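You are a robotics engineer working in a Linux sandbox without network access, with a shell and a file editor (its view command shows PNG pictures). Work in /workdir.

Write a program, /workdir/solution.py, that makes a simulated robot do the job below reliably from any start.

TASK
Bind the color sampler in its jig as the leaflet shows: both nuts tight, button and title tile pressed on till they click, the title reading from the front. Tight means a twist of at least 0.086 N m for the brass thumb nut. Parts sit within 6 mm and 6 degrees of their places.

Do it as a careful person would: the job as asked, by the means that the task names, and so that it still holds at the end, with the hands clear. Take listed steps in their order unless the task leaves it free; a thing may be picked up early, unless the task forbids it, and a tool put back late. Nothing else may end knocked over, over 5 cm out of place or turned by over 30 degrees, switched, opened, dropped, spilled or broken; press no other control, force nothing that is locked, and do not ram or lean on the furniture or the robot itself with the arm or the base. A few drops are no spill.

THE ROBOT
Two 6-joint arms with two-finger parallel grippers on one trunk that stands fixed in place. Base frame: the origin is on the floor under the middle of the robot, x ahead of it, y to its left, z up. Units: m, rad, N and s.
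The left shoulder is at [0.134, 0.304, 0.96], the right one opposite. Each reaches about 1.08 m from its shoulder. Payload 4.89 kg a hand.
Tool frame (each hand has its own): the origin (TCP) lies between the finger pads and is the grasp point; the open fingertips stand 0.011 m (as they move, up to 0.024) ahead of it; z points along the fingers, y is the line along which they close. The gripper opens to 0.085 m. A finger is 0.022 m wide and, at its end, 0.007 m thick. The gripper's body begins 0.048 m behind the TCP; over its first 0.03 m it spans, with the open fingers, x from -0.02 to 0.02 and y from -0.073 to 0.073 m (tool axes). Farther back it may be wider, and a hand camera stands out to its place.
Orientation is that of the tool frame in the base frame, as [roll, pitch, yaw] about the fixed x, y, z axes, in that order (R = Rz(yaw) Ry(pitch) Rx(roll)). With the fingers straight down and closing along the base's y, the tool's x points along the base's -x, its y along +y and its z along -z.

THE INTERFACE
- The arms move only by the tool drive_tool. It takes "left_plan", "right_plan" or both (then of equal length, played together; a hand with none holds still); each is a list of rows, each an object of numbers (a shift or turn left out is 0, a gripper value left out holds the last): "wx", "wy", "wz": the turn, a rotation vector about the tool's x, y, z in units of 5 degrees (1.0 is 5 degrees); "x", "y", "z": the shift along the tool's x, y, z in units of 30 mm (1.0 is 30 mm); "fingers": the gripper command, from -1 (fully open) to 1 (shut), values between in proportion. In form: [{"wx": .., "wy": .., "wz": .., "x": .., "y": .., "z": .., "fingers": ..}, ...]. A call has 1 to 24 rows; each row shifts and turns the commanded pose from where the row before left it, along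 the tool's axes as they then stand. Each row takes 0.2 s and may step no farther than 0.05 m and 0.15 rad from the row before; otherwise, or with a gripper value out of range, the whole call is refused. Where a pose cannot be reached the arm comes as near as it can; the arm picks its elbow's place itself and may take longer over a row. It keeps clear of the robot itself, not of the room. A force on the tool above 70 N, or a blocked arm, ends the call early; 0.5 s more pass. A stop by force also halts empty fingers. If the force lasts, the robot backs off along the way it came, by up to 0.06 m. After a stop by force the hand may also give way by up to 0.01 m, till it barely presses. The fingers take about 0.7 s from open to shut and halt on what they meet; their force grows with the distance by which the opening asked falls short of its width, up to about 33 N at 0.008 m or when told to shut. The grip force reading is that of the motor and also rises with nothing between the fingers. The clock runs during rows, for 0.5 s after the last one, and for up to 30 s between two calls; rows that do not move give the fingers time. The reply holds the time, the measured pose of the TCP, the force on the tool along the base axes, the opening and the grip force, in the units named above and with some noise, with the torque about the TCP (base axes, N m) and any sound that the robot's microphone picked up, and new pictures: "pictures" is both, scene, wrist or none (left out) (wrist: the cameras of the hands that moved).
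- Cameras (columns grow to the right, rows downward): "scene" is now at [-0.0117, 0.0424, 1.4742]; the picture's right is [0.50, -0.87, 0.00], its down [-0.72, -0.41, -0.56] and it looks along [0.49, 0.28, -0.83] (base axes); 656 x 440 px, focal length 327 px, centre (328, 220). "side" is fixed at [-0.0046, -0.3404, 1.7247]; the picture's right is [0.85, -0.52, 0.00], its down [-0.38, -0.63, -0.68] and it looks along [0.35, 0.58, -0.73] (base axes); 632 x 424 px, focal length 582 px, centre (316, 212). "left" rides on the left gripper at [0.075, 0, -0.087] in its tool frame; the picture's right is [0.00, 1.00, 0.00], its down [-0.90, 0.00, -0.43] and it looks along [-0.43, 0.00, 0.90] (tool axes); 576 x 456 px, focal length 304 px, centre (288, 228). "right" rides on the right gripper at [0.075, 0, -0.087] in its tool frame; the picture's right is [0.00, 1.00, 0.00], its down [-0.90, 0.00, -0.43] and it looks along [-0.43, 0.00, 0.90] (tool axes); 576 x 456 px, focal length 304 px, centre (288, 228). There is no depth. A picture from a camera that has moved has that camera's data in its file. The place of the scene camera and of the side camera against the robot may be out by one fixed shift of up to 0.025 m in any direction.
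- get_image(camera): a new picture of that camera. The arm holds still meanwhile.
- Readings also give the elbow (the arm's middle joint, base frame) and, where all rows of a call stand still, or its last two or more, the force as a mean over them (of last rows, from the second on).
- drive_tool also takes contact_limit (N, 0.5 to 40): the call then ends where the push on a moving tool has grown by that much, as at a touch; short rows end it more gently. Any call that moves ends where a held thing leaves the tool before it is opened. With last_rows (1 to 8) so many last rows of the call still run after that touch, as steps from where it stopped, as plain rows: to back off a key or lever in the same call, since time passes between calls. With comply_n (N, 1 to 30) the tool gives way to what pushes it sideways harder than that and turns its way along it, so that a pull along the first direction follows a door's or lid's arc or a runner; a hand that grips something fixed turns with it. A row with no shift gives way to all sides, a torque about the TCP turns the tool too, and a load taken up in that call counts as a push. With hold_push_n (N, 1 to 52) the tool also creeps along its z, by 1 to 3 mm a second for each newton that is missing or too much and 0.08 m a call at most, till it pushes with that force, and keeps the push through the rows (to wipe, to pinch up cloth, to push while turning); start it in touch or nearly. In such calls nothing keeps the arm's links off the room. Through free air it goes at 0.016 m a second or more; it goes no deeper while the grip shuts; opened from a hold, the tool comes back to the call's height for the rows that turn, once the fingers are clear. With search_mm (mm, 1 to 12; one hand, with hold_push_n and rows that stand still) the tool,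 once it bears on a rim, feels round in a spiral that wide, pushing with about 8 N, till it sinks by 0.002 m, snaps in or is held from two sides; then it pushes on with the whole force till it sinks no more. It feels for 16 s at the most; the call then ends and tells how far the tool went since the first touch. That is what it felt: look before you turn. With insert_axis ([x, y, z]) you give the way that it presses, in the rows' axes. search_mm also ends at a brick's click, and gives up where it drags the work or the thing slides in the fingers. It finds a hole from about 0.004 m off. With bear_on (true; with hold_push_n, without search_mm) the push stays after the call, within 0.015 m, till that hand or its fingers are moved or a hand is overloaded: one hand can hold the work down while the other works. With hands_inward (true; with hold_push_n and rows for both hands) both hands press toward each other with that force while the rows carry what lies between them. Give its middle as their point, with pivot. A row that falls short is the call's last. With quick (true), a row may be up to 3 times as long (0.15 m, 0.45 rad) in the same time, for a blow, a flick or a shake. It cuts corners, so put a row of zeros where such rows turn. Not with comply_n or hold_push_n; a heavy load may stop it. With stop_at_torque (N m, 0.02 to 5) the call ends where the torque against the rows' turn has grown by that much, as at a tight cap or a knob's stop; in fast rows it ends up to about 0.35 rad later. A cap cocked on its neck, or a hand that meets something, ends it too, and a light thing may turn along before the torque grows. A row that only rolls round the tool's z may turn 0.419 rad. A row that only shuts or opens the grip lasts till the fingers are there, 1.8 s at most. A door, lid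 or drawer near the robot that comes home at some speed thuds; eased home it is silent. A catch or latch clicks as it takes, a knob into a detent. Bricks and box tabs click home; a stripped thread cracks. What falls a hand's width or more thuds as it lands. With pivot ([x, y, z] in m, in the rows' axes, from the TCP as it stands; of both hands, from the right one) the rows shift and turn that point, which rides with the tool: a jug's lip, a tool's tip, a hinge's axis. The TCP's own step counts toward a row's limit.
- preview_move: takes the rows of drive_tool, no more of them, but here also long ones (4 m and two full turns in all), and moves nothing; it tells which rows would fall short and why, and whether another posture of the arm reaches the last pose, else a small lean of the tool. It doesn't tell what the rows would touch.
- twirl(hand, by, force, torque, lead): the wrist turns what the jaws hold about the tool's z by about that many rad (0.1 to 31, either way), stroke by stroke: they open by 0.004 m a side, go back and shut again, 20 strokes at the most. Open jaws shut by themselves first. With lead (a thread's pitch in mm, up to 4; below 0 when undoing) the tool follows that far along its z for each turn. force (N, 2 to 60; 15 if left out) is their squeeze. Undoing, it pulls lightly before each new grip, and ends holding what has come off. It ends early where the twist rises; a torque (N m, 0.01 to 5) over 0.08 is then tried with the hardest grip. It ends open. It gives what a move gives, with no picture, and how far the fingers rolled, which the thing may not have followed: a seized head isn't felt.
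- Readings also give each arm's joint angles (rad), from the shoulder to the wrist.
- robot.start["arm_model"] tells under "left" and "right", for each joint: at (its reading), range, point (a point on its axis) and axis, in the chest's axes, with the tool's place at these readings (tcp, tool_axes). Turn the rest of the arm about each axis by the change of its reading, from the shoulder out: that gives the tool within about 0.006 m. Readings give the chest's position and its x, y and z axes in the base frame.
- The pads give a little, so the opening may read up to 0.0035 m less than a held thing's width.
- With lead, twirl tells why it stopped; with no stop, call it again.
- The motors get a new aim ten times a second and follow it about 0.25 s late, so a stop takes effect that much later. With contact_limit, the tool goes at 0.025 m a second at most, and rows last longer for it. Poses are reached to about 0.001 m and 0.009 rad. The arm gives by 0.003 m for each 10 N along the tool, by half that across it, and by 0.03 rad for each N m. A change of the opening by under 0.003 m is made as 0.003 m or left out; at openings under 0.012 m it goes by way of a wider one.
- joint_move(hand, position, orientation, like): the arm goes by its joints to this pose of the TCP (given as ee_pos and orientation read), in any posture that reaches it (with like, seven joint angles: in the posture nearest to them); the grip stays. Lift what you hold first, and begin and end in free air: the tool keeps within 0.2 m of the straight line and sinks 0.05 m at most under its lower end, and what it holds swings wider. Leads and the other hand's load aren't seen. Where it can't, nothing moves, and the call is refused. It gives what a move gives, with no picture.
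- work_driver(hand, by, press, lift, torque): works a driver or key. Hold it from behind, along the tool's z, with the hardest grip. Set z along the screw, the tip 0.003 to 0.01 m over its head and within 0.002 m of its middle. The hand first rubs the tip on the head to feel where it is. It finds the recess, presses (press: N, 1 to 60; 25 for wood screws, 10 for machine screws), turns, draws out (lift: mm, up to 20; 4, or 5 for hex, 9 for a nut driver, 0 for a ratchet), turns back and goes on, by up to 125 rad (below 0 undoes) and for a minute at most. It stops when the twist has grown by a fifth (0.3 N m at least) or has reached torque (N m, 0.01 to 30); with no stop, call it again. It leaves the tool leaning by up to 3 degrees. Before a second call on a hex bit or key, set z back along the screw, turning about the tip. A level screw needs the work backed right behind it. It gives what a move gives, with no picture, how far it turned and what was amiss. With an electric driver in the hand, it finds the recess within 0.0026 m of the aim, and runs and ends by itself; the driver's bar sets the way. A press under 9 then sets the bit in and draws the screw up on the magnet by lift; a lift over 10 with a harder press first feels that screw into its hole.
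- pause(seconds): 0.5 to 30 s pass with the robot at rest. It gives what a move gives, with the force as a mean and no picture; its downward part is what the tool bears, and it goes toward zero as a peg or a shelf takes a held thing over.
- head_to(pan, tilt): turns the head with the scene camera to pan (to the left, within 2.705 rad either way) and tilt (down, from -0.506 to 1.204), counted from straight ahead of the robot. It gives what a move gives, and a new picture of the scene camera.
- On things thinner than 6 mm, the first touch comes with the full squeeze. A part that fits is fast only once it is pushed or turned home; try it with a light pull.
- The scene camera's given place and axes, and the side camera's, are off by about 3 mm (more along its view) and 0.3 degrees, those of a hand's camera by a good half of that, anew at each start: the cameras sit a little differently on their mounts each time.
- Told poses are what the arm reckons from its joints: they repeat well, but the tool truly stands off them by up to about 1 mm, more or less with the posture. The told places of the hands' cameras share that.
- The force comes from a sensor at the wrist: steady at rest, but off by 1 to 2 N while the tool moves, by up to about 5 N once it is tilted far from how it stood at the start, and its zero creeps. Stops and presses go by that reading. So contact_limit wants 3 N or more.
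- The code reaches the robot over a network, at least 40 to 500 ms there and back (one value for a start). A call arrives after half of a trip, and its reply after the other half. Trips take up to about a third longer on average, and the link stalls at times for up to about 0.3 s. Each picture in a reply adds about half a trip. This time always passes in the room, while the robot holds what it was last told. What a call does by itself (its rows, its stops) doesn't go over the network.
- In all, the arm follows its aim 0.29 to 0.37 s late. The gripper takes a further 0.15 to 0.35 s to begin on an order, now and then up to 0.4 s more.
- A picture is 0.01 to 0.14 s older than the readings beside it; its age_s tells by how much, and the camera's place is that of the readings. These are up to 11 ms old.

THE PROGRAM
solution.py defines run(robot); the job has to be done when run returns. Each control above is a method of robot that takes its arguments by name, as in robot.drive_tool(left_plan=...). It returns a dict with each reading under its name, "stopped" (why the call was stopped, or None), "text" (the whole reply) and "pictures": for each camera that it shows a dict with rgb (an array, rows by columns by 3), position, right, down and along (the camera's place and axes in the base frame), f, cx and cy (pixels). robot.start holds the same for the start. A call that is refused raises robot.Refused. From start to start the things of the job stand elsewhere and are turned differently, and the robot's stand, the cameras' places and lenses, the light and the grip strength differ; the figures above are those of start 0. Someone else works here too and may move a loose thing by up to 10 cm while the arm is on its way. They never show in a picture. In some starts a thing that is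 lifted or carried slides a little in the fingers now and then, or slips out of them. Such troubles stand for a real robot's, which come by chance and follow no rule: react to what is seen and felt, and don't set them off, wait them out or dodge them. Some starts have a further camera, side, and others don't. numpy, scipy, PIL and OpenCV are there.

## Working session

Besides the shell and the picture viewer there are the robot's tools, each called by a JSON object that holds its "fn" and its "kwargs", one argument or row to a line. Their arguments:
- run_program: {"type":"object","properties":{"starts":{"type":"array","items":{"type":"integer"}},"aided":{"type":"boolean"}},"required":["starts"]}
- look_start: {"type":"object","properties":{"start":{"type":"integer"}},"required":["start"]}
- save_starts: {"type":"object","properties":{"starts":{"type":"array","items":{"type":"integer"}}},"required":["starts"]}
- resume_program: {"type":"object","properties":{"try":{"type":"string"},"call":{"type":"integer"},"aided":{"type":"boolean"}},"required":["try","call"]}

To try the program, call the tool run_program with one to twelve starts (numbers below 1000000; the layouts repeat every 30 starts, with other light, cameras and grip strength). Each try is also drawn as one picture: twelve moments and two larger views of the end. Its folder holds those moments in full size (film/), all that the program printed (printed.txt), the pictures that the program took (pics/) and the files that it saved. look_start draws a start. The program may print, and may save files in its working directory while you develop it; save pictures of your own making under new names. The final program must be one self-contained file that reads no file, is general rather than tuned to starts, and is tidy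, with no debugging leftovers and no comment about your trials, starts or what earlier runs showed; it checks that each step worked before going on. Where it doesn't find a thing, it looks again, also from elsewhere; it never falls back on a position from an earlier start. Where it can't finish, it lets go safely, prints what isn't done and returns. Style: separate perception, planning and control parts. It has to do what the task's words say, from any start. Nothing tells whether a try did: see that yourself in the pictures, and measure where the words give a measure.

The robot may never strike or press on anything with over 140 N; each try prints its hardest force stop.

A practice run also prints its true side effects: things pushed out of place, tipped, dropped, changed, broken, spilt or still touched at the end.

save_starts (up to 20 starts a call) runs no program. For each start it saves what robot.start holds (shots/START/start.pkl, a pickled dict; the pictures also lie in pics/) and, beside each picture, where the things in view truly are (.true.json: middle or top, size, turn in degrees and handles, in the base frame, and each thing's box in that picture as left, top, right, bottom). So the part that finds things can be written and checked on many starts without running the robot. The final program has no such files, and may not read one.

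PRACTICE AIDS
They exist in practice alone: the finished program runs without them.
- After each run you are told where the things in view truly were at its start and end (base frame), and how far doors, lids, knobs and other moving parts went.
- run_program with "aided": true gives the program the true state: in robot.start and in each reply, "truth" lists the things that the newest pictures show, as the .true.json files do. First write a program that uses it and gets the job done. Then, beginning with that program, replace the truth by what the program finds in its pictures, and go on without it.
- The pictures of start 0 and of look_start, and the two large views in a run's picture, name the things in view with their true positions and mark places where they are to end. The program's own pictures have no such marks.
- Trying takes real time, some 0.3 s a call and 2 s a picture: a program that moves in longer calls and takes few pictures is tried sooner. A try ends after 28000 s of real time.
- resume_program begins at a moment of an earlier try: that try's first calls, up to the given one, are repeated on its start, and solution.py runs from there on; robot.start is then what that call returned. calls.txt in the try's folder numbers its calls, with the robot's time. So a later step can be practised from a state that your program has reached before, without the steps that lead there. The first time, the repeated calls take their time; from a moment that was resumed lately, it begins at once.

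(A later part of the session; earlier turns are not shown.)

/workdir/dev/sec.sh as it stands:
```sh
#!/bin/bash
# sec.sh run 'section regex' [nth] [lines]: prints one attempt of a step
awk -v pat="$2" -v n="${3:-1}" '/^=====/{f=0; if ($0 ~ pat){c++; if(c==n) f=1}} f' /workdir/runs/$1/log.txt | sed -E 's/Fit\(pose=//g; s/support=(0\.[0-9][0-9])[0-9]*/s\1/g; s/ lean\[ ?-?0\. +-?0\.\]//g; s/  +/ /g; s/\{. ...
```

{"fn": "run_program", "kwargs": {
  "starts": [92,93,94,98,99,101,102,103,105,110,111,112],
  "aided": true
}}

```text
start 92: the program ran to its end; ended at 1474 s after 556 calls; force stops 0; side effects: none; picture: runs/020_start92/film.png
truly, at the start (base frame, m): blue painted leaf middle [0.46, 0.607, 0.757], turned -91.0 degrees; cream spacer strip middle [0.36, 0.425, 0.755], turned -90.0 degrees; green painted leaf middle [0.348, 0.023, 0.757], turned -91.0 degrees; cream spacer strip middle [0.364, 0.379, 0.755], turned -84.0 degrees; yellow painted leaf middle [0.34, 0.6, 0.757], turned -89.0 degrees; cream spacer strip middle [0.362, 0.326, 0.755], turned -83.0 degrees; orange painted leaf middle [0.462, 0.027, 0.757], turned -90.0 degrees; cream spacer strip middle [0.362, 0.253, 0.755], turned -91.0 degrees; red painted leaf middle [0.545, 0.6, 0.757], turned -90.0 degrees; cream spacer strip middle [0.36, 0.205, 0.755], turned -90.0 degrees; black front cover middle [0.545, 0.03, 0.758], turned -90.0 degrees; brass thumb nut middle [0.494, 0.481, 0.745], turned -101.0 degrees; brass thumb nut middle [0.547, 0.456, 0.745], turned -149.0 degrees; title tile middle [0.472, 0.152, 0.744], turned -101.0 degrees; teal button middle [0.426, 0.276, 0.745], turned -71.0 degrees; black sample album middle [0.535, -0.373, 1.088], turned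 -90.0 degrees
truly, at the end (base frame, m): blue painted leaf middle [0.49, 0.315, 0.756], turned -90.0 degrees; cream spacer strip middle [0.49, 0.383, 0.775], turned -90.0 degrees; green painted leaf middle [0.49, 0.315, 0.762], turned -90.0 degrees; cream spacer strip middle [0.49, 0.383, 0.763], turned -90.0 degrees; yellow painted leaf middle [0.49, 0.315, 0.768], turned -90.0 degrees; cream spacer strip middle [0.491, 0.383, 0.769], turned -91.0 degrees; orange painted leaf middle [0.491, 0.315, 0.774], turned -90.0 degrees; cream spacer strip middle [0.491, 0.383, 0.757], turned -90.0 degrees; red painted leaf middle [0.491, 0.315, 0.78], turned -90.0 degrees; cream spacer strip middle [0.49, 0.383, 0.781], turned -90.0 degrees; black front cover middle [0.491, 0.315, 0.787], turned -89.0 degrees; brass thumb nut middle [0.471, 0.383, 0.792], turned -144.0 degrees; brass thumb nut middle [0.509, 0.383, 0.792], turned 164.0 degrees; title tile middle [0.491, 0.315, 0.791], turned -90.0 degrees; teal button middle [0.491, 0.257, 0.792], turned -160.0 degrees; black sample album middle [0.535, -0.373, 1.088], turned -90.0 degrees
Trying to press on the title tile: the title tile slipped out of the fingers.
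The sampler is bound.

start 93: the program ran to its end; ended at 1336 s after 481 calls; force stops 0; side effects: none; picture: runs/020_start93/film.png
truly, at the start (base frame, m): blue painted leaf middle [0.468, 0.608, 0.757], turned -82.0 degrees; cream spacer strip middle [0.36, 0.424, 0.755], turned -94.0 degrees; green painted leaf middle [0.348, 0.012, 0.757], turned -87.0 degrees; cream spacer strip middle [0.36, 0.37, 0.755], turned -90.0 degrees; yellow painted leaf middle [0.353, 0.595, 0.757], turned -81.0 degrees; cream spacer strip middle [0.356, 0.325, 0.755], turned -87.0 degrees; orange painted leaf middle [0.433, 0.011, 0.757], turned -89.0 degrees; cream spacer strip middle [0.36, 0.26, 0.755], turned -90.0 degrees; red painted leaf middle [0.569, 0.617, 0.757], turned -93.0 degrees; cream spacer strip middle [0.36, 0.205, 0.755], turned -90.0 degrees; black front cover middle [0.545, 0.03, 0.758], turned -90.0 degrees; brass thumb nut middle [0.563, 0.481, 0.745], turned -79.0 degrees; brass thumb nut middle [0.495, 0.462, 0.745], turned -105.0 degrees; title tile middle [0.41, 0.138, 0.744], turned -52.0 degrees; teal button middle [0.421, 0.239, 0.745], turned -62.0 degrees; green sample album middle [0.539, -0.329, 1.122], turned -90.0 degrees
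truly, at the end (base frame, m): blue painted leaf middle [0.49, 0.314, 0.756], turned -90.0 degrees; cream spacer strip middle [0.49, 0.382, 0.775], turned -90.0 degrees; green painted leaf middle [0.49, 0.315, 0.762], turned -90.0 degrees; cream spacer strip middle [0.49, 0.382, 0.763], turned -90.0 degrees; yellow painted leaf middle [0.491, 0.314, 0.768], turned -90.0 degrees; cream spacer strip middle [0.49, 0.382, 0.769], turned -90.0 degrees; orange painted leaf middle [0.49, 0.314, 0.774], turned -90.0 degrees; cream spacer strip middle [0.491, 0.383, 0.757], turned -90.0 degrees; red painted leaf middle [0.491, 0.315, 0.78], turned -90.0 degrees; cream spacer strip middle [0.49, 0.383, 0.781], turned -90.0 degrees; black front cover middle [0.49, 0.314, 0.787], turned -90.0 degrees; brass thumb nut middle [0.509, 0.383, 0.792], turned -164.0 degrees; brass thumb nut middle [0.471, 0.383, 0.792], turned -164.0 degrees; title tile middle [0.49, 0.314, 0.791], turned -90.0 degrees; teal button middle [0.49, 0.256, 0.792], turned -153.0 degrees; green sample album middle [0.539, -0.329, 1.122], turned -90.0 degrees
The sampler is bound.

start 94: the program ran to its end; ended at 1374 s after 493 calls; force stops 0; side effects: none; picture: runs/020_start94/film.png
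truly, at the start (base frame, m): blue painted leaf middle [0.446, 0.602, 0.757], turned -83.0 degrees; cream spacer strip middle [0.36, 0.425, 0.755], turned -90.0 degrees; green painted leaf middle [0.363, 0.014, 0.757], turned -99.0 degrees; cream spacer strip middle [0.366, 0.378, 0.755], turned -90.0 degrees; yellow painted leaf middle [0.35, 0.613, 0.757], turned -97.0 degrees; cream spacer strip middle [0.358, 0.311, 0.755], turned -84.0 degrees; orange painted leaf middle [0.461, 0.018, 0.757], turned -90.0 degrees; cream spacer strip middle [0.355, 0.247, 0.755], turned -92.0 degrees; red painted leaf middle [0.545, 0.6, 0.757], turned -90.0 degrees; cream spacer strip middle [0.361, 0.195, 0.755], turned -80.0 degrees; black front cover middle [0.545, 0.03, 0.758], turned -90.0 degrees; brass thumb nut middle [0.414, 0.466, 0.745], turned -119.0 degrees; brass thumb nut middle [0.55, 0.45, 0.745], turned -129.0 degrees; title tile middle [0.436, 0.163, 0.744], turned -59.0 degrees; teal button middle [0.558, 0.16, 0.745], turned -91.0 degrees; green sample album middle [0.539, -0.329, 1.122], turned -90.0 degrees
truly, at the end (base frame, m): blue painted leaf middle [0.49, 0.315, 0.756], turned -90.0 degrees; cream spacer strip middle [0.49, 0.383, 0.775], turned -90.0 degrees; green painted leaf middle [0.49, 0.315, 0.762], turned -90.0 degrees; cream spacer strip middle [0.49, 0.383, 0.757], turned -90.0 degrees; yellow painted leaf middle [0.49, 0.314, 0.768], turned -90.0 degrees; cream spacer strip middle [0.49, 0.383, 0.763], turned -90.0 degrees; orange painted leaf middle [0.49, 0.314, 0.774], turned -90.0 degrees; cream spacer strip middle [0.49, 0.383, 0.769], turned -90.0 degrees; red painted leaf middle [0.491, 0.314, 0.78], turned -90.0 degrees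; cream spacer strip middle [0.49, 0.382, 0.781], turned -89.0 degrees; black front cover middle [0.49, 0.314, 0.787], turned -90.0 degrees; brass thumb nut middle [0.471, 0.383, 0.792], turned -141.0 degrees; brass thumb nut middle [0.509, 0.383, 0.792], turned -155.0 degrees; title tile middle [0.49, 0.314, 0.791], turned -89.0 degrees; teal button middle [0.491, 0.256, 0.792], turned -91.0 degrees; green sample album middle [0.539, -0.329, 1.122], turned -90.0 degrees
The sampler is bound.

start 98: the program ran to its end; ended at 1374 s after 530 calls; force stops 0; side effects: none; picture: runs/020_start98/film.png
truly, at the start (base frame, m): blue painted leaf middle [0.455, 0.603, 0.757], turned -84.0 degrees; cream spacer strip middle [0.36, 0.425, 0.755], turned -90.0 degrees; green painted leaf middle [0.346, 0.043, 0.757], turned -84.0 degrees; cream spacer strip middle [0.358, 0.378, 0.755], turned -84.0 degrees; yellow painted leaf middle [0.359, 0.619, 0.757], turned -95.0 degrees; cream spacer strip middle [0.366, 0.327, 0.755], turned -87.0 degrees; orange painted leaf middle [0.45, 0.017, 0.757], turned -88.0 degrees; cream spacer strip middle [0.36, 0.255, 0.755], turned -98.0 degrees; red painted leaf middle [0.545, 0.6, 0.757], turned -90.0 degrees; cream spacer strip middle [0.364, 0.198, 0.755], turned -94.0 degrees; black front cover middle [0.552, 0.031, 0.758], turned -89.0 degrees; brass thumb nut middle [0.437, 0.475, 0.745], turned -117.0 degrees; brass thumb nut middle [0.568, 0.478, 0.745], turned -67.0 degrees; title tile middle [0.444, 0.166, 0.744], turned -75.0 degrees; teal button middle [0.502, 0.181, 0.745], turned -175.0 degrees; black sample album middle [0.535, -0.373, 1.088], turned -90.0 degrees
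truly, at the end (base frame, m): blue painted leaf middle [0.491, 0.315, 0.756], turned -90.0 degrees; cream spacer strip middle [0.49, 0.382, 0.775], turned -89.0 degrees; green painted leaf middle [0.491, 0.314, 0.762], turned -89.0 degrees; cream spacer strip middle [0.49, 0.382, 0.763], turned -89.0 degrees; yellow painted leaf middle [0.491, 0.314, 0.768], turned -89.0 degrees; cream spacer strip middle [0.49, 0.383, 0.757], turned -90.0 degrees; orange painted leaf middle [0.491, 0.314, 0.774], turned -89.0 degrees; cream spacer strip middle [0.49, 0.382, 0.769], turned -89.0 degrees; red painted leaf middle [0.491, 0.315, 0.78], turned -89.0 degrees; cream spacer strip middle [0.49, 0.383, 0.781], turned -89.0 degrees; black front cover middle [0.491, 0.314, 0.787], turned -89.0 degrees; brass thumb nut middle [0.471, 0.383, 0.792], turned -163.0 degrees; brass thumb nut middle [0.509, 0.383, 0.792], turned -101.0 degrees; title tile middle [0.491, 0.314, 0.791], turned -90.0 degrees; teal button middle [0.492, 0.256, 0.792], turned -174.0 degrees; black sample album middle [0.535, -0.373, 1.088], turned -90.0 degrees
Trying to stack the green leaf: the green leaf slipped out of the fingers.
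Trying to screw on the second nut: the nut is no longer where it was.
The sampler is bound.

start 99: the program ran to its end; ended at 1487 s after 535 calls; force stops 0; side effects: none; picture: runs/020_start99/film.png
truly, at the start (base frame, m): blue painted leaf middle [0.446, 0.661, 0.757], turned -88.0 degrees; cream spacer strip middle [0.362, 0.478, 0.755], turned -96.0 degrees; green painted leaf middle [0.342, 0.07, 0.757], turned -98.0 degrees; cream spacer strip middle [0.36, 0.42, 0.755], turned -90.0 degrees; yellow painted leaf middle [0.361, 0.663, 0.757], turned -88.0 degrees; cream spacer strip middle [0.361, 0.354, 0.755], turned -96.0 degrees; orange painted leaf middle [0.465, 0.078, 0.757], turned -93.0 degrees; cream spacer strip middle [0.36, 0.31, 0.755], turned -90.0 degrees; red painted leaf middle [0.549, 0.664, 0.757], turned -81.0 degrees; cream spacer strip middle [0.357, 0.249, 0.755], turned -90.0 degrees; black front cover middle [0.545, 0.08, 0.758], turned -90.0 degrees; brass thumb nut middle [0.556, 0.49, 0.745], turned -54.0 degrees; brass thumb nut middle [0.426, 0.49, 0.745], turned -168.0 degrees; title tile middle [0.453, 0.223, 0.744], turned -109.0 degrees; teal button middle [0.567, 0.233, 0.745], turned -59.0 degrees; green sample album middle [0.539, -0.279, 1.122], turned -90.0 degrees
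truly, at the end (base frame, m): blue painted leaf middle [0.49, 0.365, 0.756], turned -90.0 degrees; cream spacer strip middle [0.49, 0.432, 0.781], turned -90.0 degrees; green painted leaf middle [0.49, 0.365, 0.762], turned -90.0 degrees; cream spacer strip middle [0.49, 0.432, 0.763], turned -90.0 degrees; yellow painted leaf middle [0.49, 0.364, 0.768], turned -90.0 degrees; cream spacer strip middle [0.49, 0.433, 0.769], turned -90.0 degrees; orange painted leaf middle [0.49, 0.365, 0.774], turned -90.0 degrees; cream spacer strip middle [0.49, 0.433, 0.757], turned -90.0 degrees; red painted leaf middle [0.49, 0.364, 0.78], turned -90.0 degrees; cream spacer strip middle [0.49, 0.432, 0.775], turned -90.0 degrees; black front cover middle [0.49, 0.365, 0.787], turned -90.0 degrees; brass thumb nut middle [0.509, 0.433, 0.792], turned -89.0 degrees; brass thumb nut middle [0.471, 0.433, 0.792], turned 148.0 degrees; title tile middle [0.49, 0.365, 0.791], turned -90.0 degrees; teal button middle [0.49, 0.307, 0.792], turned -119.0 degrees; black back cover middle [0.49, 0.365, 0.772], turned -90.0 degrees
Trying to stack the orange leaf: the orange leaf slipped out of the fingers.
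Trying to press on the title tile: the title tile is no longer where it was.
The sampler is bound.

start 101: the program ran to its end; ended at 1347 s after 527 calls; force stops 0; side effects: none; picture: runs/020_start101/film.png
truly, at the start (base frame, m): blue painted leaf middle [0.458, 0.538, 0.757], turned -91.0 degrees; cream spacer strip middle [0.362, 0.389, 0.755], turned -83.0 degrees; green painted leaf middle [0.333, -0.003, 0.757], turned -85.0 degrees; cream spacer strip middle [0.365, 0.342, 0.755], turned -95.0 degrees; yellow painted leaf middle [0.351, 0.549, 0.757], turned -96.0 degrees; cream spacer strip middle [0.367, 0.29, 0.755], turned -91.0 degrees; orange painted leaf middle [0.426, -0.008, 0.757], turned -88.0 degrees; cream spacer strip middle [0.362, 0.228, 0.755], turned -102.0 degrees; red painted leaf middle [0.542, 0.555, 0.757], turned -90.0 degrees; cream spacer strip middle [0.36, 0.155, 0.755], turned -90.0 degrees; black front cover middle [0.545, -0.02, 0.758], turned -90.0 degrees; brass thumb nut middle [0.578, 0.41, 0.745], turned -95.0 degrees; brass thumb nut middle [0.565, 0.448, 0.745], turned 125.0 degrees; title tile middle [0.494, 0.121, 0.744], turned -90.0 degrees; teal button middle [0.559, 0.131, 0.745], turned 83.0 degrees; black sample album middle [0.527, -0.303, 1.083], turned -90.0 degrees
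truly, at the end (base frame, m): blue painted leaf middle [0.49, 0.264, 0.756], turned -90.0 degrees; cream spacer strip middle [0.491, 0.332, 0.775], turned -90.0 degrees; green painted leaf middle [0.49, 0.264, 0.762], turned -90.0 degrees; cream spacer strip middle [0.49, 0.332, 0.769], turned -90.0 degrees; yellow painted leaf middle [0.49, 0.264, 0.768], turned -90.0 degrees; cream spacer strip middle [0.491, 0.332, 0.757], turned -90.0 degrees; orange painted leaf middle [0.491, 0.264, 0.774], turned -90.0 degrees; cream spacer strip middle [0.49, 0.332, 0.763], turned -90.0 degrees; red painted leaf middle [0.49, 0.264, 0.78], turned -90.0 degrees; cream spacer strip middle [0.49, 0.332, 0.781], turned -89.0 degrees; black front cover middle [0.491, 0.264, 0.787], turned -90.0 degrees; brass thumb nut middle [0.471, 0.333, 0.792], turned 129.0 degrees; brass thumb nut middle [0.509, 0.333, 0.792], turned 68.0 degrees; title tile middle [0.491, 0.264, 0.791], turned -90.0 degrees; teal button middle [0.491, 0.206, 0.792], turned 83.0 degrees; black sample album middle [0.527, -0.303, 1.083], turned -90.0 degrees
Trying to screw on the second nut: the nut is no longer where it was.
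The sampler is bound.

start 102: the program ran to its end; ended at 1313 s after 512 calls; force stops 0; side effects: none; picture: runs/020_start102/film.png
truly, at the start (base frame, m): blue painted leaf middle [0.504, 0.6, 0.757], turned -83.0 degrees; cream spacer strip middle [0.358, 0.425, 0.755], turned -86.0 degrees; green painted leaf middle [0.344, 0.017, 0.757], turned -92.0 degrees; cream spacer strip middle [0.359, 0.372, 0.755], turned -88.0 degrees; yellow painted leaf middle [0.345, 0.618, 0.757], turned -101.0 degrees; cream spacer strip middle [0.356, 0.31, 0.755], turned -85.0 degrees; orange painted leaf middle [0.439, 0.012, 0.757], turned -91.0 degrees; cream spacer strip middle [0.359, 0.253, 0.755], turned -82.0 degrees; red painted leaf middle [0.6, 0.614, 0.753], turned -96.0 degrees; cream spacer strip middle [0.365, 0.204, 0.755], turned -93.0 degrees; black front cover middle [0.545, 0.03, 0.758], turned -90.0 degrees; brass thumb nut middle [0.42, 0.514, 0.745], turned -169.0 degrees; brass thumb nut middle [0.529, 0.459, 0.745], turned -72.0 degrees; title tile middle [0.442, 0.136, 0.744], turned -85.0 degrees; teal button middle [0.496, 0.185, 0.745], turned -60.0 degrees; black sample album middle [0.535, -0.373, 1.088], turned -90.0 degrees
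truly, at the end (base frame, m): blue painted leaf middle [0.491, 0.314, 0.756], turned -90.0 degrees; cream spacer strip middle [0.49, 0.382, 0.781], turned -89.0 degrees; green painted leaf middle [0.49, 0.314, 0.762], turned -90.0 degrees; cream spacer strip middle [0.491, 0.382, 0.757], turned -90.0 degrees; yellow painted leaf middle [0.49, 0.314, 0.768], turned -90.0 degrees; cream spacer strip middle [0.49, 0.382, 0.763], turned -90.0 degrees; orange painted leaf middle [0.49, 0.314, 0.774], turned -90.0 degrees; cream spacer strip middle [0.49, 0.383, 0.769], turned -90.0 degrees; red painted leaf middle [0.49, 0.315, 0.78], turned -90.0 degrees; cream spacer strip middle [0.491, 0.382, 0.775], turned -89.0 degrees; black front cover middle [0.491, 0.315, 0.787], turned -89.0 degrees; brass thumb nut middle [0.509, 0.383, 0.792], turned 169.0 degrees; brass thumb nut middle [0.471, 0.383, 0.792], turned -96.0 degrees; title tile middle [0.491, 0.315, 0.791], turned -89.0 degrees; teal button middle [0.491, 0.257, 0.792], turned -60.0 degrees; black sample album middle [0.535, -0.373, 1.088], turned -90.0 degrees
The sampler is bound.

start 103: the program ran to its end; ended at 1342 s after 496 calls; force stops 0; side effects: none; picture: runs/020_start103/film.png
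truly, at the start (base frame, m): blue painted leaf middle [0.448, 0.608, 0.757], turned -92.0 degrees; cream spacer strip middle [0.36, 0.425, 0.755], turned -90.0 degrees; green painted leaf middle [0.353, 0.007, 0.757], turned -84.0 degrees; cream spacer strip middle [0.356, 0.362, 0.755], turned -87.0 degrees; yellow painted leaf middle [0.33, 0.588, 0.757], turned -84.0 degrees; cream spacer strip middle [0.36, 0.315, 0.755], turned -90.0 degrees; orange painted leaf middle [0.466, 0.02, 0.757], turned -89.0 degrees; cream spacer strip middle [0.358, 0.261, 0.755], turned -85.0 degrees; red painted leaf middle [0.544, 0.587, 0.757], turned -96.0 degrees; cream spacer strip middle [0.36, 0.205, 0.755], turned -90.0 degrees; black front cover middle [0.545, 0.03, 0.758], turned -90.0 degrees; brass thumb nut middle [0.465, 0.471, 0.745], turned 105.0 degrees; brass thumb nut middle [0.575, 0.42, 0.745], turned -70.0 degrees; title tile middle [0.433, 0.146, 0.744], turned -94.0 degrees; teal button middle [0.487, 0.192, 0.745], turned -113.0 degrees; green sample album middle [0.539, -0.329, 1.122], turned -90.0 degrees
truly, at the end (base frame, m): blue painted leaf middle [0.491, 0.314, 0.756], turned -90.0 degrees; cream spacer strip middle [0.491, 0.382, 0.775], turned -90.0 degrees; green painted leaf middle [0.49, 0.315, 0.762], turned -90.0 degrees; cream spacer strip middle [0.491, 0.383, 0.763], turned -90.0 degrees; yellow painted leaf middle [0.491, 0.315, 0.768], turned -90.0 degrees; cream spacer strip middle [0.491, 0.382, 0.769], turned -90.0 degrees; orange painted leaf middle [0.491, 0.314, 0.774], turned -90.0 degrees; cream spacer strip middle [0.49, 0.382, 0.757], turned -90.0 degrees; red painted leaf middle [0.491, 0.314, 0.78], turned -90.0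 degrees; cream spacer strip middle [0.491, 0.382, 0.781], turned -89.0 degrees; black front cover middle [0.49, 0.314, 0.787], turned -90.0 degrees; brass thumb nut middle [0.471, 0.383, 0.792], turned 62.0 degrees; brass thumb nut middle [0.509, 0.383, 0.792], turned 174.0 degrees; title tile middle [0.49, 0.314, 0.791], turned -90.0 degrees; teal button middle [0.49, 0.256, 0.792], turned -113.0 degrees; green sample album middle [0.539, -0.329, 1.122], turned -90.0 degrees
The sampler is bound.

start 105: the program ran to its end; ended at 1266 s after 489 calls; force stops 0; side effects: none; picture: runs/020_start105/film.png
truly, at the start (base frame, m): blue painted leaf middle [0.445, 0.589, 0.757], turned -91.0 degrees; cream spacer strip middle [0.36, 0.425, 0.755], turned -90.0 degrees; green painted leaf middle [0.358, 0.018, 0.757], turned -82.0 degrees; cream spacer strip middle [0.358, 0.356, 0.755], turned -90.0 degrees; yellow painted leaf middle [0.35, 0.609, 0.757], turned -81.0 degrees; cream spacer strip middle [0.36, 0.315, 0.755], turned -90.0 degrees; orange painted leaf middle [0.453, 0.019, 0.757], turned -96.0 degrees; cream spacer strip middle [0.357, 0.263, 0.755], turned -82.0 degrees; red painted leaf middle [0.556, 0.592, 0.757], turned -90.0 degrees; cream spacer strip middle [0.36, 0.205, 0.755], turned -90.0 degrees; black front cover middle [0.545, 0.03, 0.758], turned -90.0 degrees; brass thumb nut middle [0.562, 0.36, 0.745], turned -67.0 degrees; brass thumb nut middle [0.478, 0.466, 0.745], turned -67.0 degrees; title tile middle [0.463, 0.162, 0.744], turned -65.0 degrees; teal button middle [0.418, 0.255, 0.745], turned -85.0 degrees; green sample album middle [0.539, -0.329, 1.122], turned -90.0 degrees
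truly, at the end (base frame, m): blue painted leaf middle [0.49, 0.314, 0.756], turned -90.0 degrees; cream spacer strip middle [0.49, 0.382, 0.775], turned -90.0 degrees; green painted leaf middle [0.49, 0.315, 0.762], turned -90.0 degrees; cream spacer strip middle [0.49, 0.383, 0.757], turned -89.0 degrees; yellow painted leaf middle [0.49, 0.314, 0.768], turned -90.0 degrees; cream spacer strip middle [0.491, 0.382, 0.763], turned -90.0 degrees; orange painted leaf middle [0.49, 0.314, 0.774], turned -90.0 degrees; cream spacer strip middle [0.49, 0.382, 0.769], turned -90.0 degrees; red painted leaf middle [0.49, 0.314, 0.78], turned -90.0 degrees; cream spacer strip middle [0.49, 0.382, 0.781], turned -90.0 degrees; black front cover middle [0.49, 0.314, 0.787], turned -90.0 degrees; brass thumb nut middle [0.471, 0.383, 0.792], turned -173.0 degrees; brass thumb nut middle [0.509, 0.383, 0.792], turned -97.0 degrees; title tile middle [0.49, 0.314, 0.791], turned -90.0 degrees; teal button middle [0.491, 0.256, 0.792], turned -160.0 degrees; green sample album middle [0.539, -0.329, 1.122], turned -90.0 degrees
The sampler is bound.

start 110: the program ran to its end; ended at 1244 s after 599 calls; force stops 0; side effects: none; picture: runs/020_start110/film.png
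truly, at the start (base frame, m): blue painted leaf middle [0.451, 0.627, 0.757], turned -88.0 degrees; cream spacer strip middle [0.36, 0.475, 0.755], turned -90.0 degrees; green painted leaf middle [0.354, 0.086, 0.757], turned -84.0 degrees; cream spacer strip middle [0.36, 0.42, 0.755], turned -90.0 degrees; yellow painted leaf middle [0.355, 0.633, 0.757], turned -83.0 degrees; cream spacer strip middle [0.366, 0.371, 0.755], turned -94.0 degrees; orange painted leaf middle [0.45, 0.08, 0.757], turned -92.0 degrees; cream spacer strip middle [0.355, 0.317, 0.755], turned -91.0 degrees; red painted leaf middle [0.545, 0.65, 0.757], turned -90.0 degrees; cream spacer strip middle [0.364, 0.244, 0.755], turned -81.0 degrees; black front cover middle [0.545, 0.08, 0.758], turned -90.0 degrees; brass thumb nut middle [0.307, 0.452, 0.745], turned -91.0 degrees; brass thumb nut middle [0.464, 0.499, 0.745], turned -106.0 degrees; title tile middle [0.447, 0.208, 0.744], turned -103.0 degrees; teal button middle [0.536, 0.217, 0.745], turned -57.0 degrees; green sample album middle [0.539, -0.279, 1.122], turned -90.0 degrees
truly, at the end (base frame, m): blue painted leaf middle [0.49, 0.365, 0.756], turned -90.0 degrees; cream spacer strip middle [0.489, 0.433, 0.781], turned -90.0 degrees; green painted leaf middle [0.49, 0.365, 0.762], turned -90.0 degrees; cream spacer strip middle [0.489, 0.433, 0.769], turned -90.0 degrees; yellow painted leaf middle [0.49, 0.365, 0.768], turned -90.0 degrees; cream spacer strip middle [0.49, 0.433, 0.763], turned -90.0 degrees; orange painted leaf middle [0.489, 0.365, 0.774], turned -90.0 degrees; cream spacer strip middle [0.49, 0.433, 0.757], turned -90.0 degrees; red painted leaf middle [0.489, 0.365, 0.78], turned -90.0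 degrees; cream spacer strip middle [0.49, 0.433, 0.775], turned -90.0 degrees; black front cover middle [0.489, 0.365, 0.787], turned -90.0 degrees; brass thumb nut middle [0.307, 0.452, 0.745], turned -91.0 degrees; brass thumb nut middle [0.471, 0.433, 0.792], turned -155.0 degrees; title tile middle [0.447, 0.208, 0.744], turned -103.0 degrees; teal button middle [0.536, 0.217, 0.745], turned -57.0 degrees; black back cover middle [0.49, 0.365, 0.772], turned -90.0 degrees
Trying to screw on the second nut: the arm fell short ().
Trying to screw on the second nut: the arm fell short ().
Trying to screw on the second nut: the arm fell short ().
Trying to screw on the second nut: the arm fell short ().
Trying to screw on the second nut: the arm fell short ().
Trying to screw on the second nut: the arm fell short ().
Not done: screw on the second nut; make sure of the first nut; press on the button; press on the title tile

start 111: the program ran to its end; ended at 1259 s after 487 calls; force stops 0; side effects: none; picture: runs/020_start111/film.png
truly, at the start (base frame, m): blue painted leaf middle [0.456, 0.595, 0.757], turned -90.0 degrees; cream spacer strip middle [0.36, 0.425, 0.755], turned -90.0 degrees; green painted leaf middle [0.347, 0.039, 0.757], turned -85.0 degrees; cream spacer strip middle [0.36, 0.375, 0.755], turned -98.0 degrees; yellow painted leaf middle [0.336, 0.588, 0.757], turned -85.0 degrees; cream spacer strip middle [0.353, 0.31, 0.755], turned -90.0 degrees; orange painted leaf middle [0.442, 0.024, 0.757], turned -96.0 degrees; cream spacer strip middle [0.36, 0.26, 0.755], turned -90.0 degrees; red painted leaf middle [0.545, 0.6, 0.757], turned -90.0 degrees; cream spacer strip middle [0.354, 0.195, 0.755], turned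 -90.0 degrees; black front cover middle [0.545, 0.03, 0.758], turned -90.0 degrees; brass thumb nut middle [0.422, 0.459, 0.745], turned -92.0 degrees; brass thumb nut middle [0.496, 0.473, 0.745], turned -118.0 degrees; title tile middle [0.45, 0.166, 0.744], turned -81.0 degrees; teal button middle [0.505, 0.152, 0.745], turned -67.0 degrees; green sample album middle [0.539, -0.329, 1.122], turned -90.0 degrees
truly, at the end (base frame, m): blue painted leaf middle [0.49, 0.315, 0.756], turned -90.0 degrees; cream spacer strip middle [0.491, 0.383, 0.775], turned -90.0 degrees; green painted leaf middle [0.49, 0.315, 0.762], turned -90.0 degrees; cream spacer strip middle [0.49, 0.383, 0.763], turned -90.0 degrees; yellow painted leaf middle [0.491, 0.315, 0.768], turned -90.0 degrees; cream spacer strip middle [0.49, 0.383, 0.769], turned -90.0 degrees; orange painted leaf middle [0.49, 0.315, 0.774], turned -90.0 degrees; cream spacer strip middle [0.491, 0.383, 0.757], turned -90.0 degrees; red painted leaf middle [0.491, 0.315, 0.78], turned -90.0 degrees; cream spacer strip middle [0.49, 0.383, 0.781], turned -90.0 degrees; black front cover middle [0.491, 0.315, 0.787], turned -89.0 degrees; brass thumb nut middle [0.471, 0.383, 0.792], turned -130.0 degrees; brass thumb nut middle [0.509, 0.383, 0.792], turned -152.0 degrees; title tile middle [0.491, 0.315, 0.791], turned -89.0 degrees; teal button middle [0.492, 0.257, 0.792], turned -66.0 degrees; green sample album middle [0.539, -0.329, 1.122], turned -90.0 degrees
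The sampler is bound.

start 112: the program ran to its end; ended at 1423 s after 557 calls; force stops 0; side effects: none; picture: runs/020_start112/film.png
truly, at the start (base frame, m): blue painted leaf middle [0.459, 0.597, 0.757], turned -97.0 degrees; cream spacer strip middle [0.366, 0.426, 0.755], turned -87.0 degrees; green painted leaf middle [0.356, 0.019, 0.757], turned -93.0 degrees; cream spacer strip middle [0.356, 0.373, 0.755], turned -85.0 degrees; yellow painted leaf middle [0.364, 0.614, 0.757], turned -97.0 degrees; cream spacer strip middle [0.356, 0.321, 0.755], turned -83.0 degrees; orange painted leaf middle [0.444, 0.022, 0.757], turned -86.0 degrees; cream spacer strip middle [0.364, 0.267, 0.755], turned -89.0 degrees; red painted leaf middle [0.553, 0.601, 0.757], turned -87.0 degrees; cream spacer strip middle [0.355, 0.201, 0.755], turned -94.0 degrees; black front cover middle [0.545, 0.03, 0.758], turned -90.0 degrees; brass thumb nut middle [0.354, 0.481, 0.745], turned -45.0 degrees; brass thumb nut middle [0.423, 0.446, 0.745], turned -72.0 degrees; title tile middle [0.427, 0.178, 0.744], turned -76.0 degrees; teal button middle [0.5, 0.148, 0.745], turned -78.0 degrees; black sample album middle [0.535, -0.373, 1.088], turned -90.0 degrees
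truly, at the end (base frame, m): blue painted leaf middle [0.49, 0.314, 0.756], turned -90.0 degrees; cream spacer strip middle [0.49, 0.382, 0.775], turned -89.0 degrees; green painted leaf middle [0.491, 0.315, 0.762], turned -90.0 degrees; cream spacer strip middle [0.49, 0.382, 0.769], turned -90.0 degrees; yellow painted leaf middle [0.49, 0.314, 0.768], turned -90.0 degrees; cream spacer strip middle [0.491, 0.382, 0.763], turned -90.0 degrees; orange painted leaf middle [0.491, 0.314, 0.774], turned -89.0 degrees; cream spacer strip middle [0.49, 0.382, 0.757], turned -89.0 degrees; red painted leaf middle [0.491, 0.314, 0.78], turned -89.0 degrees; cream spacer strip middle [0.49, 0.382, 0.781], turned -89.0 degrees; black front cover middle [0.491, 0.314, 0.787], turned -89.0 degrees; brass thumb nut middle [0.509, 0.383, 0.792], turned -86.0 degrees; brass thumb nut middle [0.471, 0.383, 0.792], turned -119.0 degrees; title tile middle [0.491, 0.314, 0.791], turned -89.0 degrees; teal button middle [0.492, 0.256, 0.792], turned -77.0 degrees; black sample album middle [0.535, -0.373, 1.088], turned -90.0 degrees
Trying to stack the orange leaf: the orange leaf slipped out of the fingers.
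The sampler is bound.
```

```bash
cd /workdir; W=210 bash dev/sec.sh 020_start110 'second nut' 1 | tail -22; for a in "98 second" "101 second" "99 title"; do set -- $a; echo "== $1"; W=200 bash dev/sec.sh 020_start$1 "$2" 1 | grep -E 'INSPECT|HOVER|view|grips|SETBACK'; W=200 bash dev/sec.sh 020_start$1 "$2" 2 | grep -E 'INSPECT|HOVER|grips|SETBACK'; done
```

```text
sightings nut [(<[305.62 448.63 750.54] h90.00>, 0.87)]
 drive n16 <[305.62 388.63 836.54] h90.00> 
 t906.0 <[304.83 388.19 836.72] h90.30 lean[-0.17 -0.09]> F [-0.1, -0.1, -0.2] [0.0, 0.01, 0.03] w 0.0847 0.1 
 view 107
 drive n5 <[305.62 448.63 836.54] h90.00> 
 t908.0 <[304.63 448.69 835.82] h90.30 lean[-0. 0.09]> F [0.2, -1.1, -0.5] [0.15, 0.06, 0.03] w 0.0847 0.1 
 view 108
INSPECT nut 0.93 <[306.19 450.92 750.54] h90.00>, s0.91, count=143) True
grips [(np.float64(0.0), <[306.19 450.92 767.74] h89.98>, 0.026000000000000002), (np.float64(0.05), <[306.19 450.92 767.74] h104.98>, 0.026000000000000002), (np.float64(0.05), <[306.19 450.92 767.74] h74.98>, 0
 drive n5 <[304.63 448.69 835.82] h90.00> 
 t911.8 <[304.63 448.69 835.92] h90.30 lean[-0. 0.09]> F [0.0, -1.2, -0.5] [0.16, 0.02, 0.02] w 0.0258 0.1 
 drive n5 <[306.19 450.92 836.54] h89.98> 
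 t913.6 <[306.73 451.39 836.42] h90.30 lean[-0. 0.09]> F [-0.4, -0.6, -0.6] [0.07, -0.03, 0.03] w 0.0258 0.1 
 drive n17 <[306.19 450.92 783.43] h89.98> {c8}
 t915.4 <[306.83 451.59 823.62] h90.30 lean[-0. 0.09]> F [0.1, -0.4, -0.2] [0.05, 0.02, 0.04] w 0.0258 0.1 left hand out of reach, approached as far as the arm can: row 5 (row 5: the arm would meet the robot's 
 drive n14 <[306.19 450.92 783.43] h89.98> {c8}
 t916.3 <[306.83 451.59 823.62] h90.30 lean[-0. 0.09]> F [-0.2, -0.6, -0.4] [0.08, -0.02, 0.05] w 0.0258 0.1 left hand out of reach, approached as far as the arm can: row 1 (row 1: the arm would meet the robot'
 drive n14 <[306.19 450.92 783.43] h89.98> {c8}
 t917.3 <[306.83 451.59 823.62] h90.30 lean[-0. 0.09]> F [0.0, -0.5, -0.2] [0.07, 0.02, 0.04] w 0.0258 0.0 left hand out of reach, approached as far as the arm can: row 1 (row 1: the arm would meet the robot's 
SETBACK screw on the second nut the arm fell short () t 917.3
 drive n5 <[306.83 451.59 840. ] h89.98> 
 t919.1 <[306.63 451.09 840.62] h90.30 lean[-0. 0.09]> F [-0.2, 0.3, -0.5] [-0.06, -0.02, 0.0] w 0.0258 0.1 
== 98
 view 104
 view 105
INSPECT nut 0.93 <[568.27 477.69 750.9 ] h90.00>, s0.89, count=137) True
grips [(np.float64(0.21), <[568.27 477.69 768.1 ] h150.03>, 0.026000000000000002), (np.float64(0.26), <[568.27 477.69 768.1 ] h165.03>, 0.026000000000000002), (np.float64(0.31), <[568.27 477.69 768.1 
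 view 106
HOVER <[569.17 478.25 750.91] h90.00>, s0.22, count=61) [0.8987 0.5608 0. ]
SETBACK screw on the second nut the nut is no longer where it was t 949.5
INSPECT nut 0.94 <[492.58 509.28 750.9 ] h90.00>, s0.96, count=141) True
grips [(np.float64(0.0), <[492.58 509.28 768.1 ] h90.03>, 0.026000000000000002), (np.float64(0.05), <[492.58 509.28 768.1 ] h105.03>, 0.026000000000000002), (np.float64(0.05), <[492.58 509.28 768.1 ] 
HOVER <[492.72 509.25 750.96] h90.00>, s0.98, count=60) [ 0.1469 -0.0302 0. ]
== 101
 view 102
 view 103
INSPECT nut 0.91 <[565.17 448.01 750.86] h90.00>, s0.93, count=141) True
grips [(np.float64(0.16), <[565.17 448.01 768.06] h134.97>, 0.026000000000000002), (np.float64(0.16), <[565.17 448.01 768.06] h44.97>, 0.026000000000000002), (np.float64(0.21), <[565.17 448.01 768.06]
 view 104
HOVER <[565.32 447.8 750.86] h90.00>, s0.11, count=61) [ 0.147 -0.2106 0. ]
SETBACK screw on the second nut the nut is no longer where it was t 921.4
INSPECT nut 0.9 <[483.97 411.83 750.86] h90.00>, s0.87, count=136) True
grips [(np.float64(0.0), <[483.97 411.83 768.06] h89.97>, 0.026000000000000002), (np.float64(0.05), <[483.97 411.83 768.06] h104.97>, 0.026000000000000002), (np.float64(0.05), <[483.97 411.83 768.06] 
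HOVER <[484.17 412.08 750.84] h90.00>, s0.95, count=61) [ 0.2032 0.2479 -0. ]
== 99
 view 126
 view 127
 view 128
 view 129
INSPECT title tile 0.86 <[452.6 224.25 747.89] h71.42>, s0.90, count=469) True
grips [(np.float64(0.07), <[452.6 224.25 767.29] h71.42>, 0.044), (np.float64(0.56), <[452.6 224.25 767.29] h-108.58>, 0.044), (np.float64(0.87), <[453.88 228.04 767.29] h71.42>, 0.044)]
 view 130
HOVER <[451.82 224.6 747.89] h71.28>, s0.12, count=224) [-0.7849 0.349 0. ]
SETBACK press on the title tile the title tile is no longer where it was t 1379.6
INSPECT title tile 0.88 <[512.84 194.34 747.89] h69.12>, s0.87, count=499) True
grips [(np.float64(0.07), <[512.84 194.34 767.29] h69.12>, 0.044), (np.float64(0.56), <[512.84 194.34 767.29] h-110.88>, 0.044), (np.float64(0.87), <[514.27 198.08 767.29] h69.12>, 0.044)]
HOVER <[512.86 194.47 747.72] h69.09>, s0.85, count=224) [ 0.0194 0.1328 -0. ]
```

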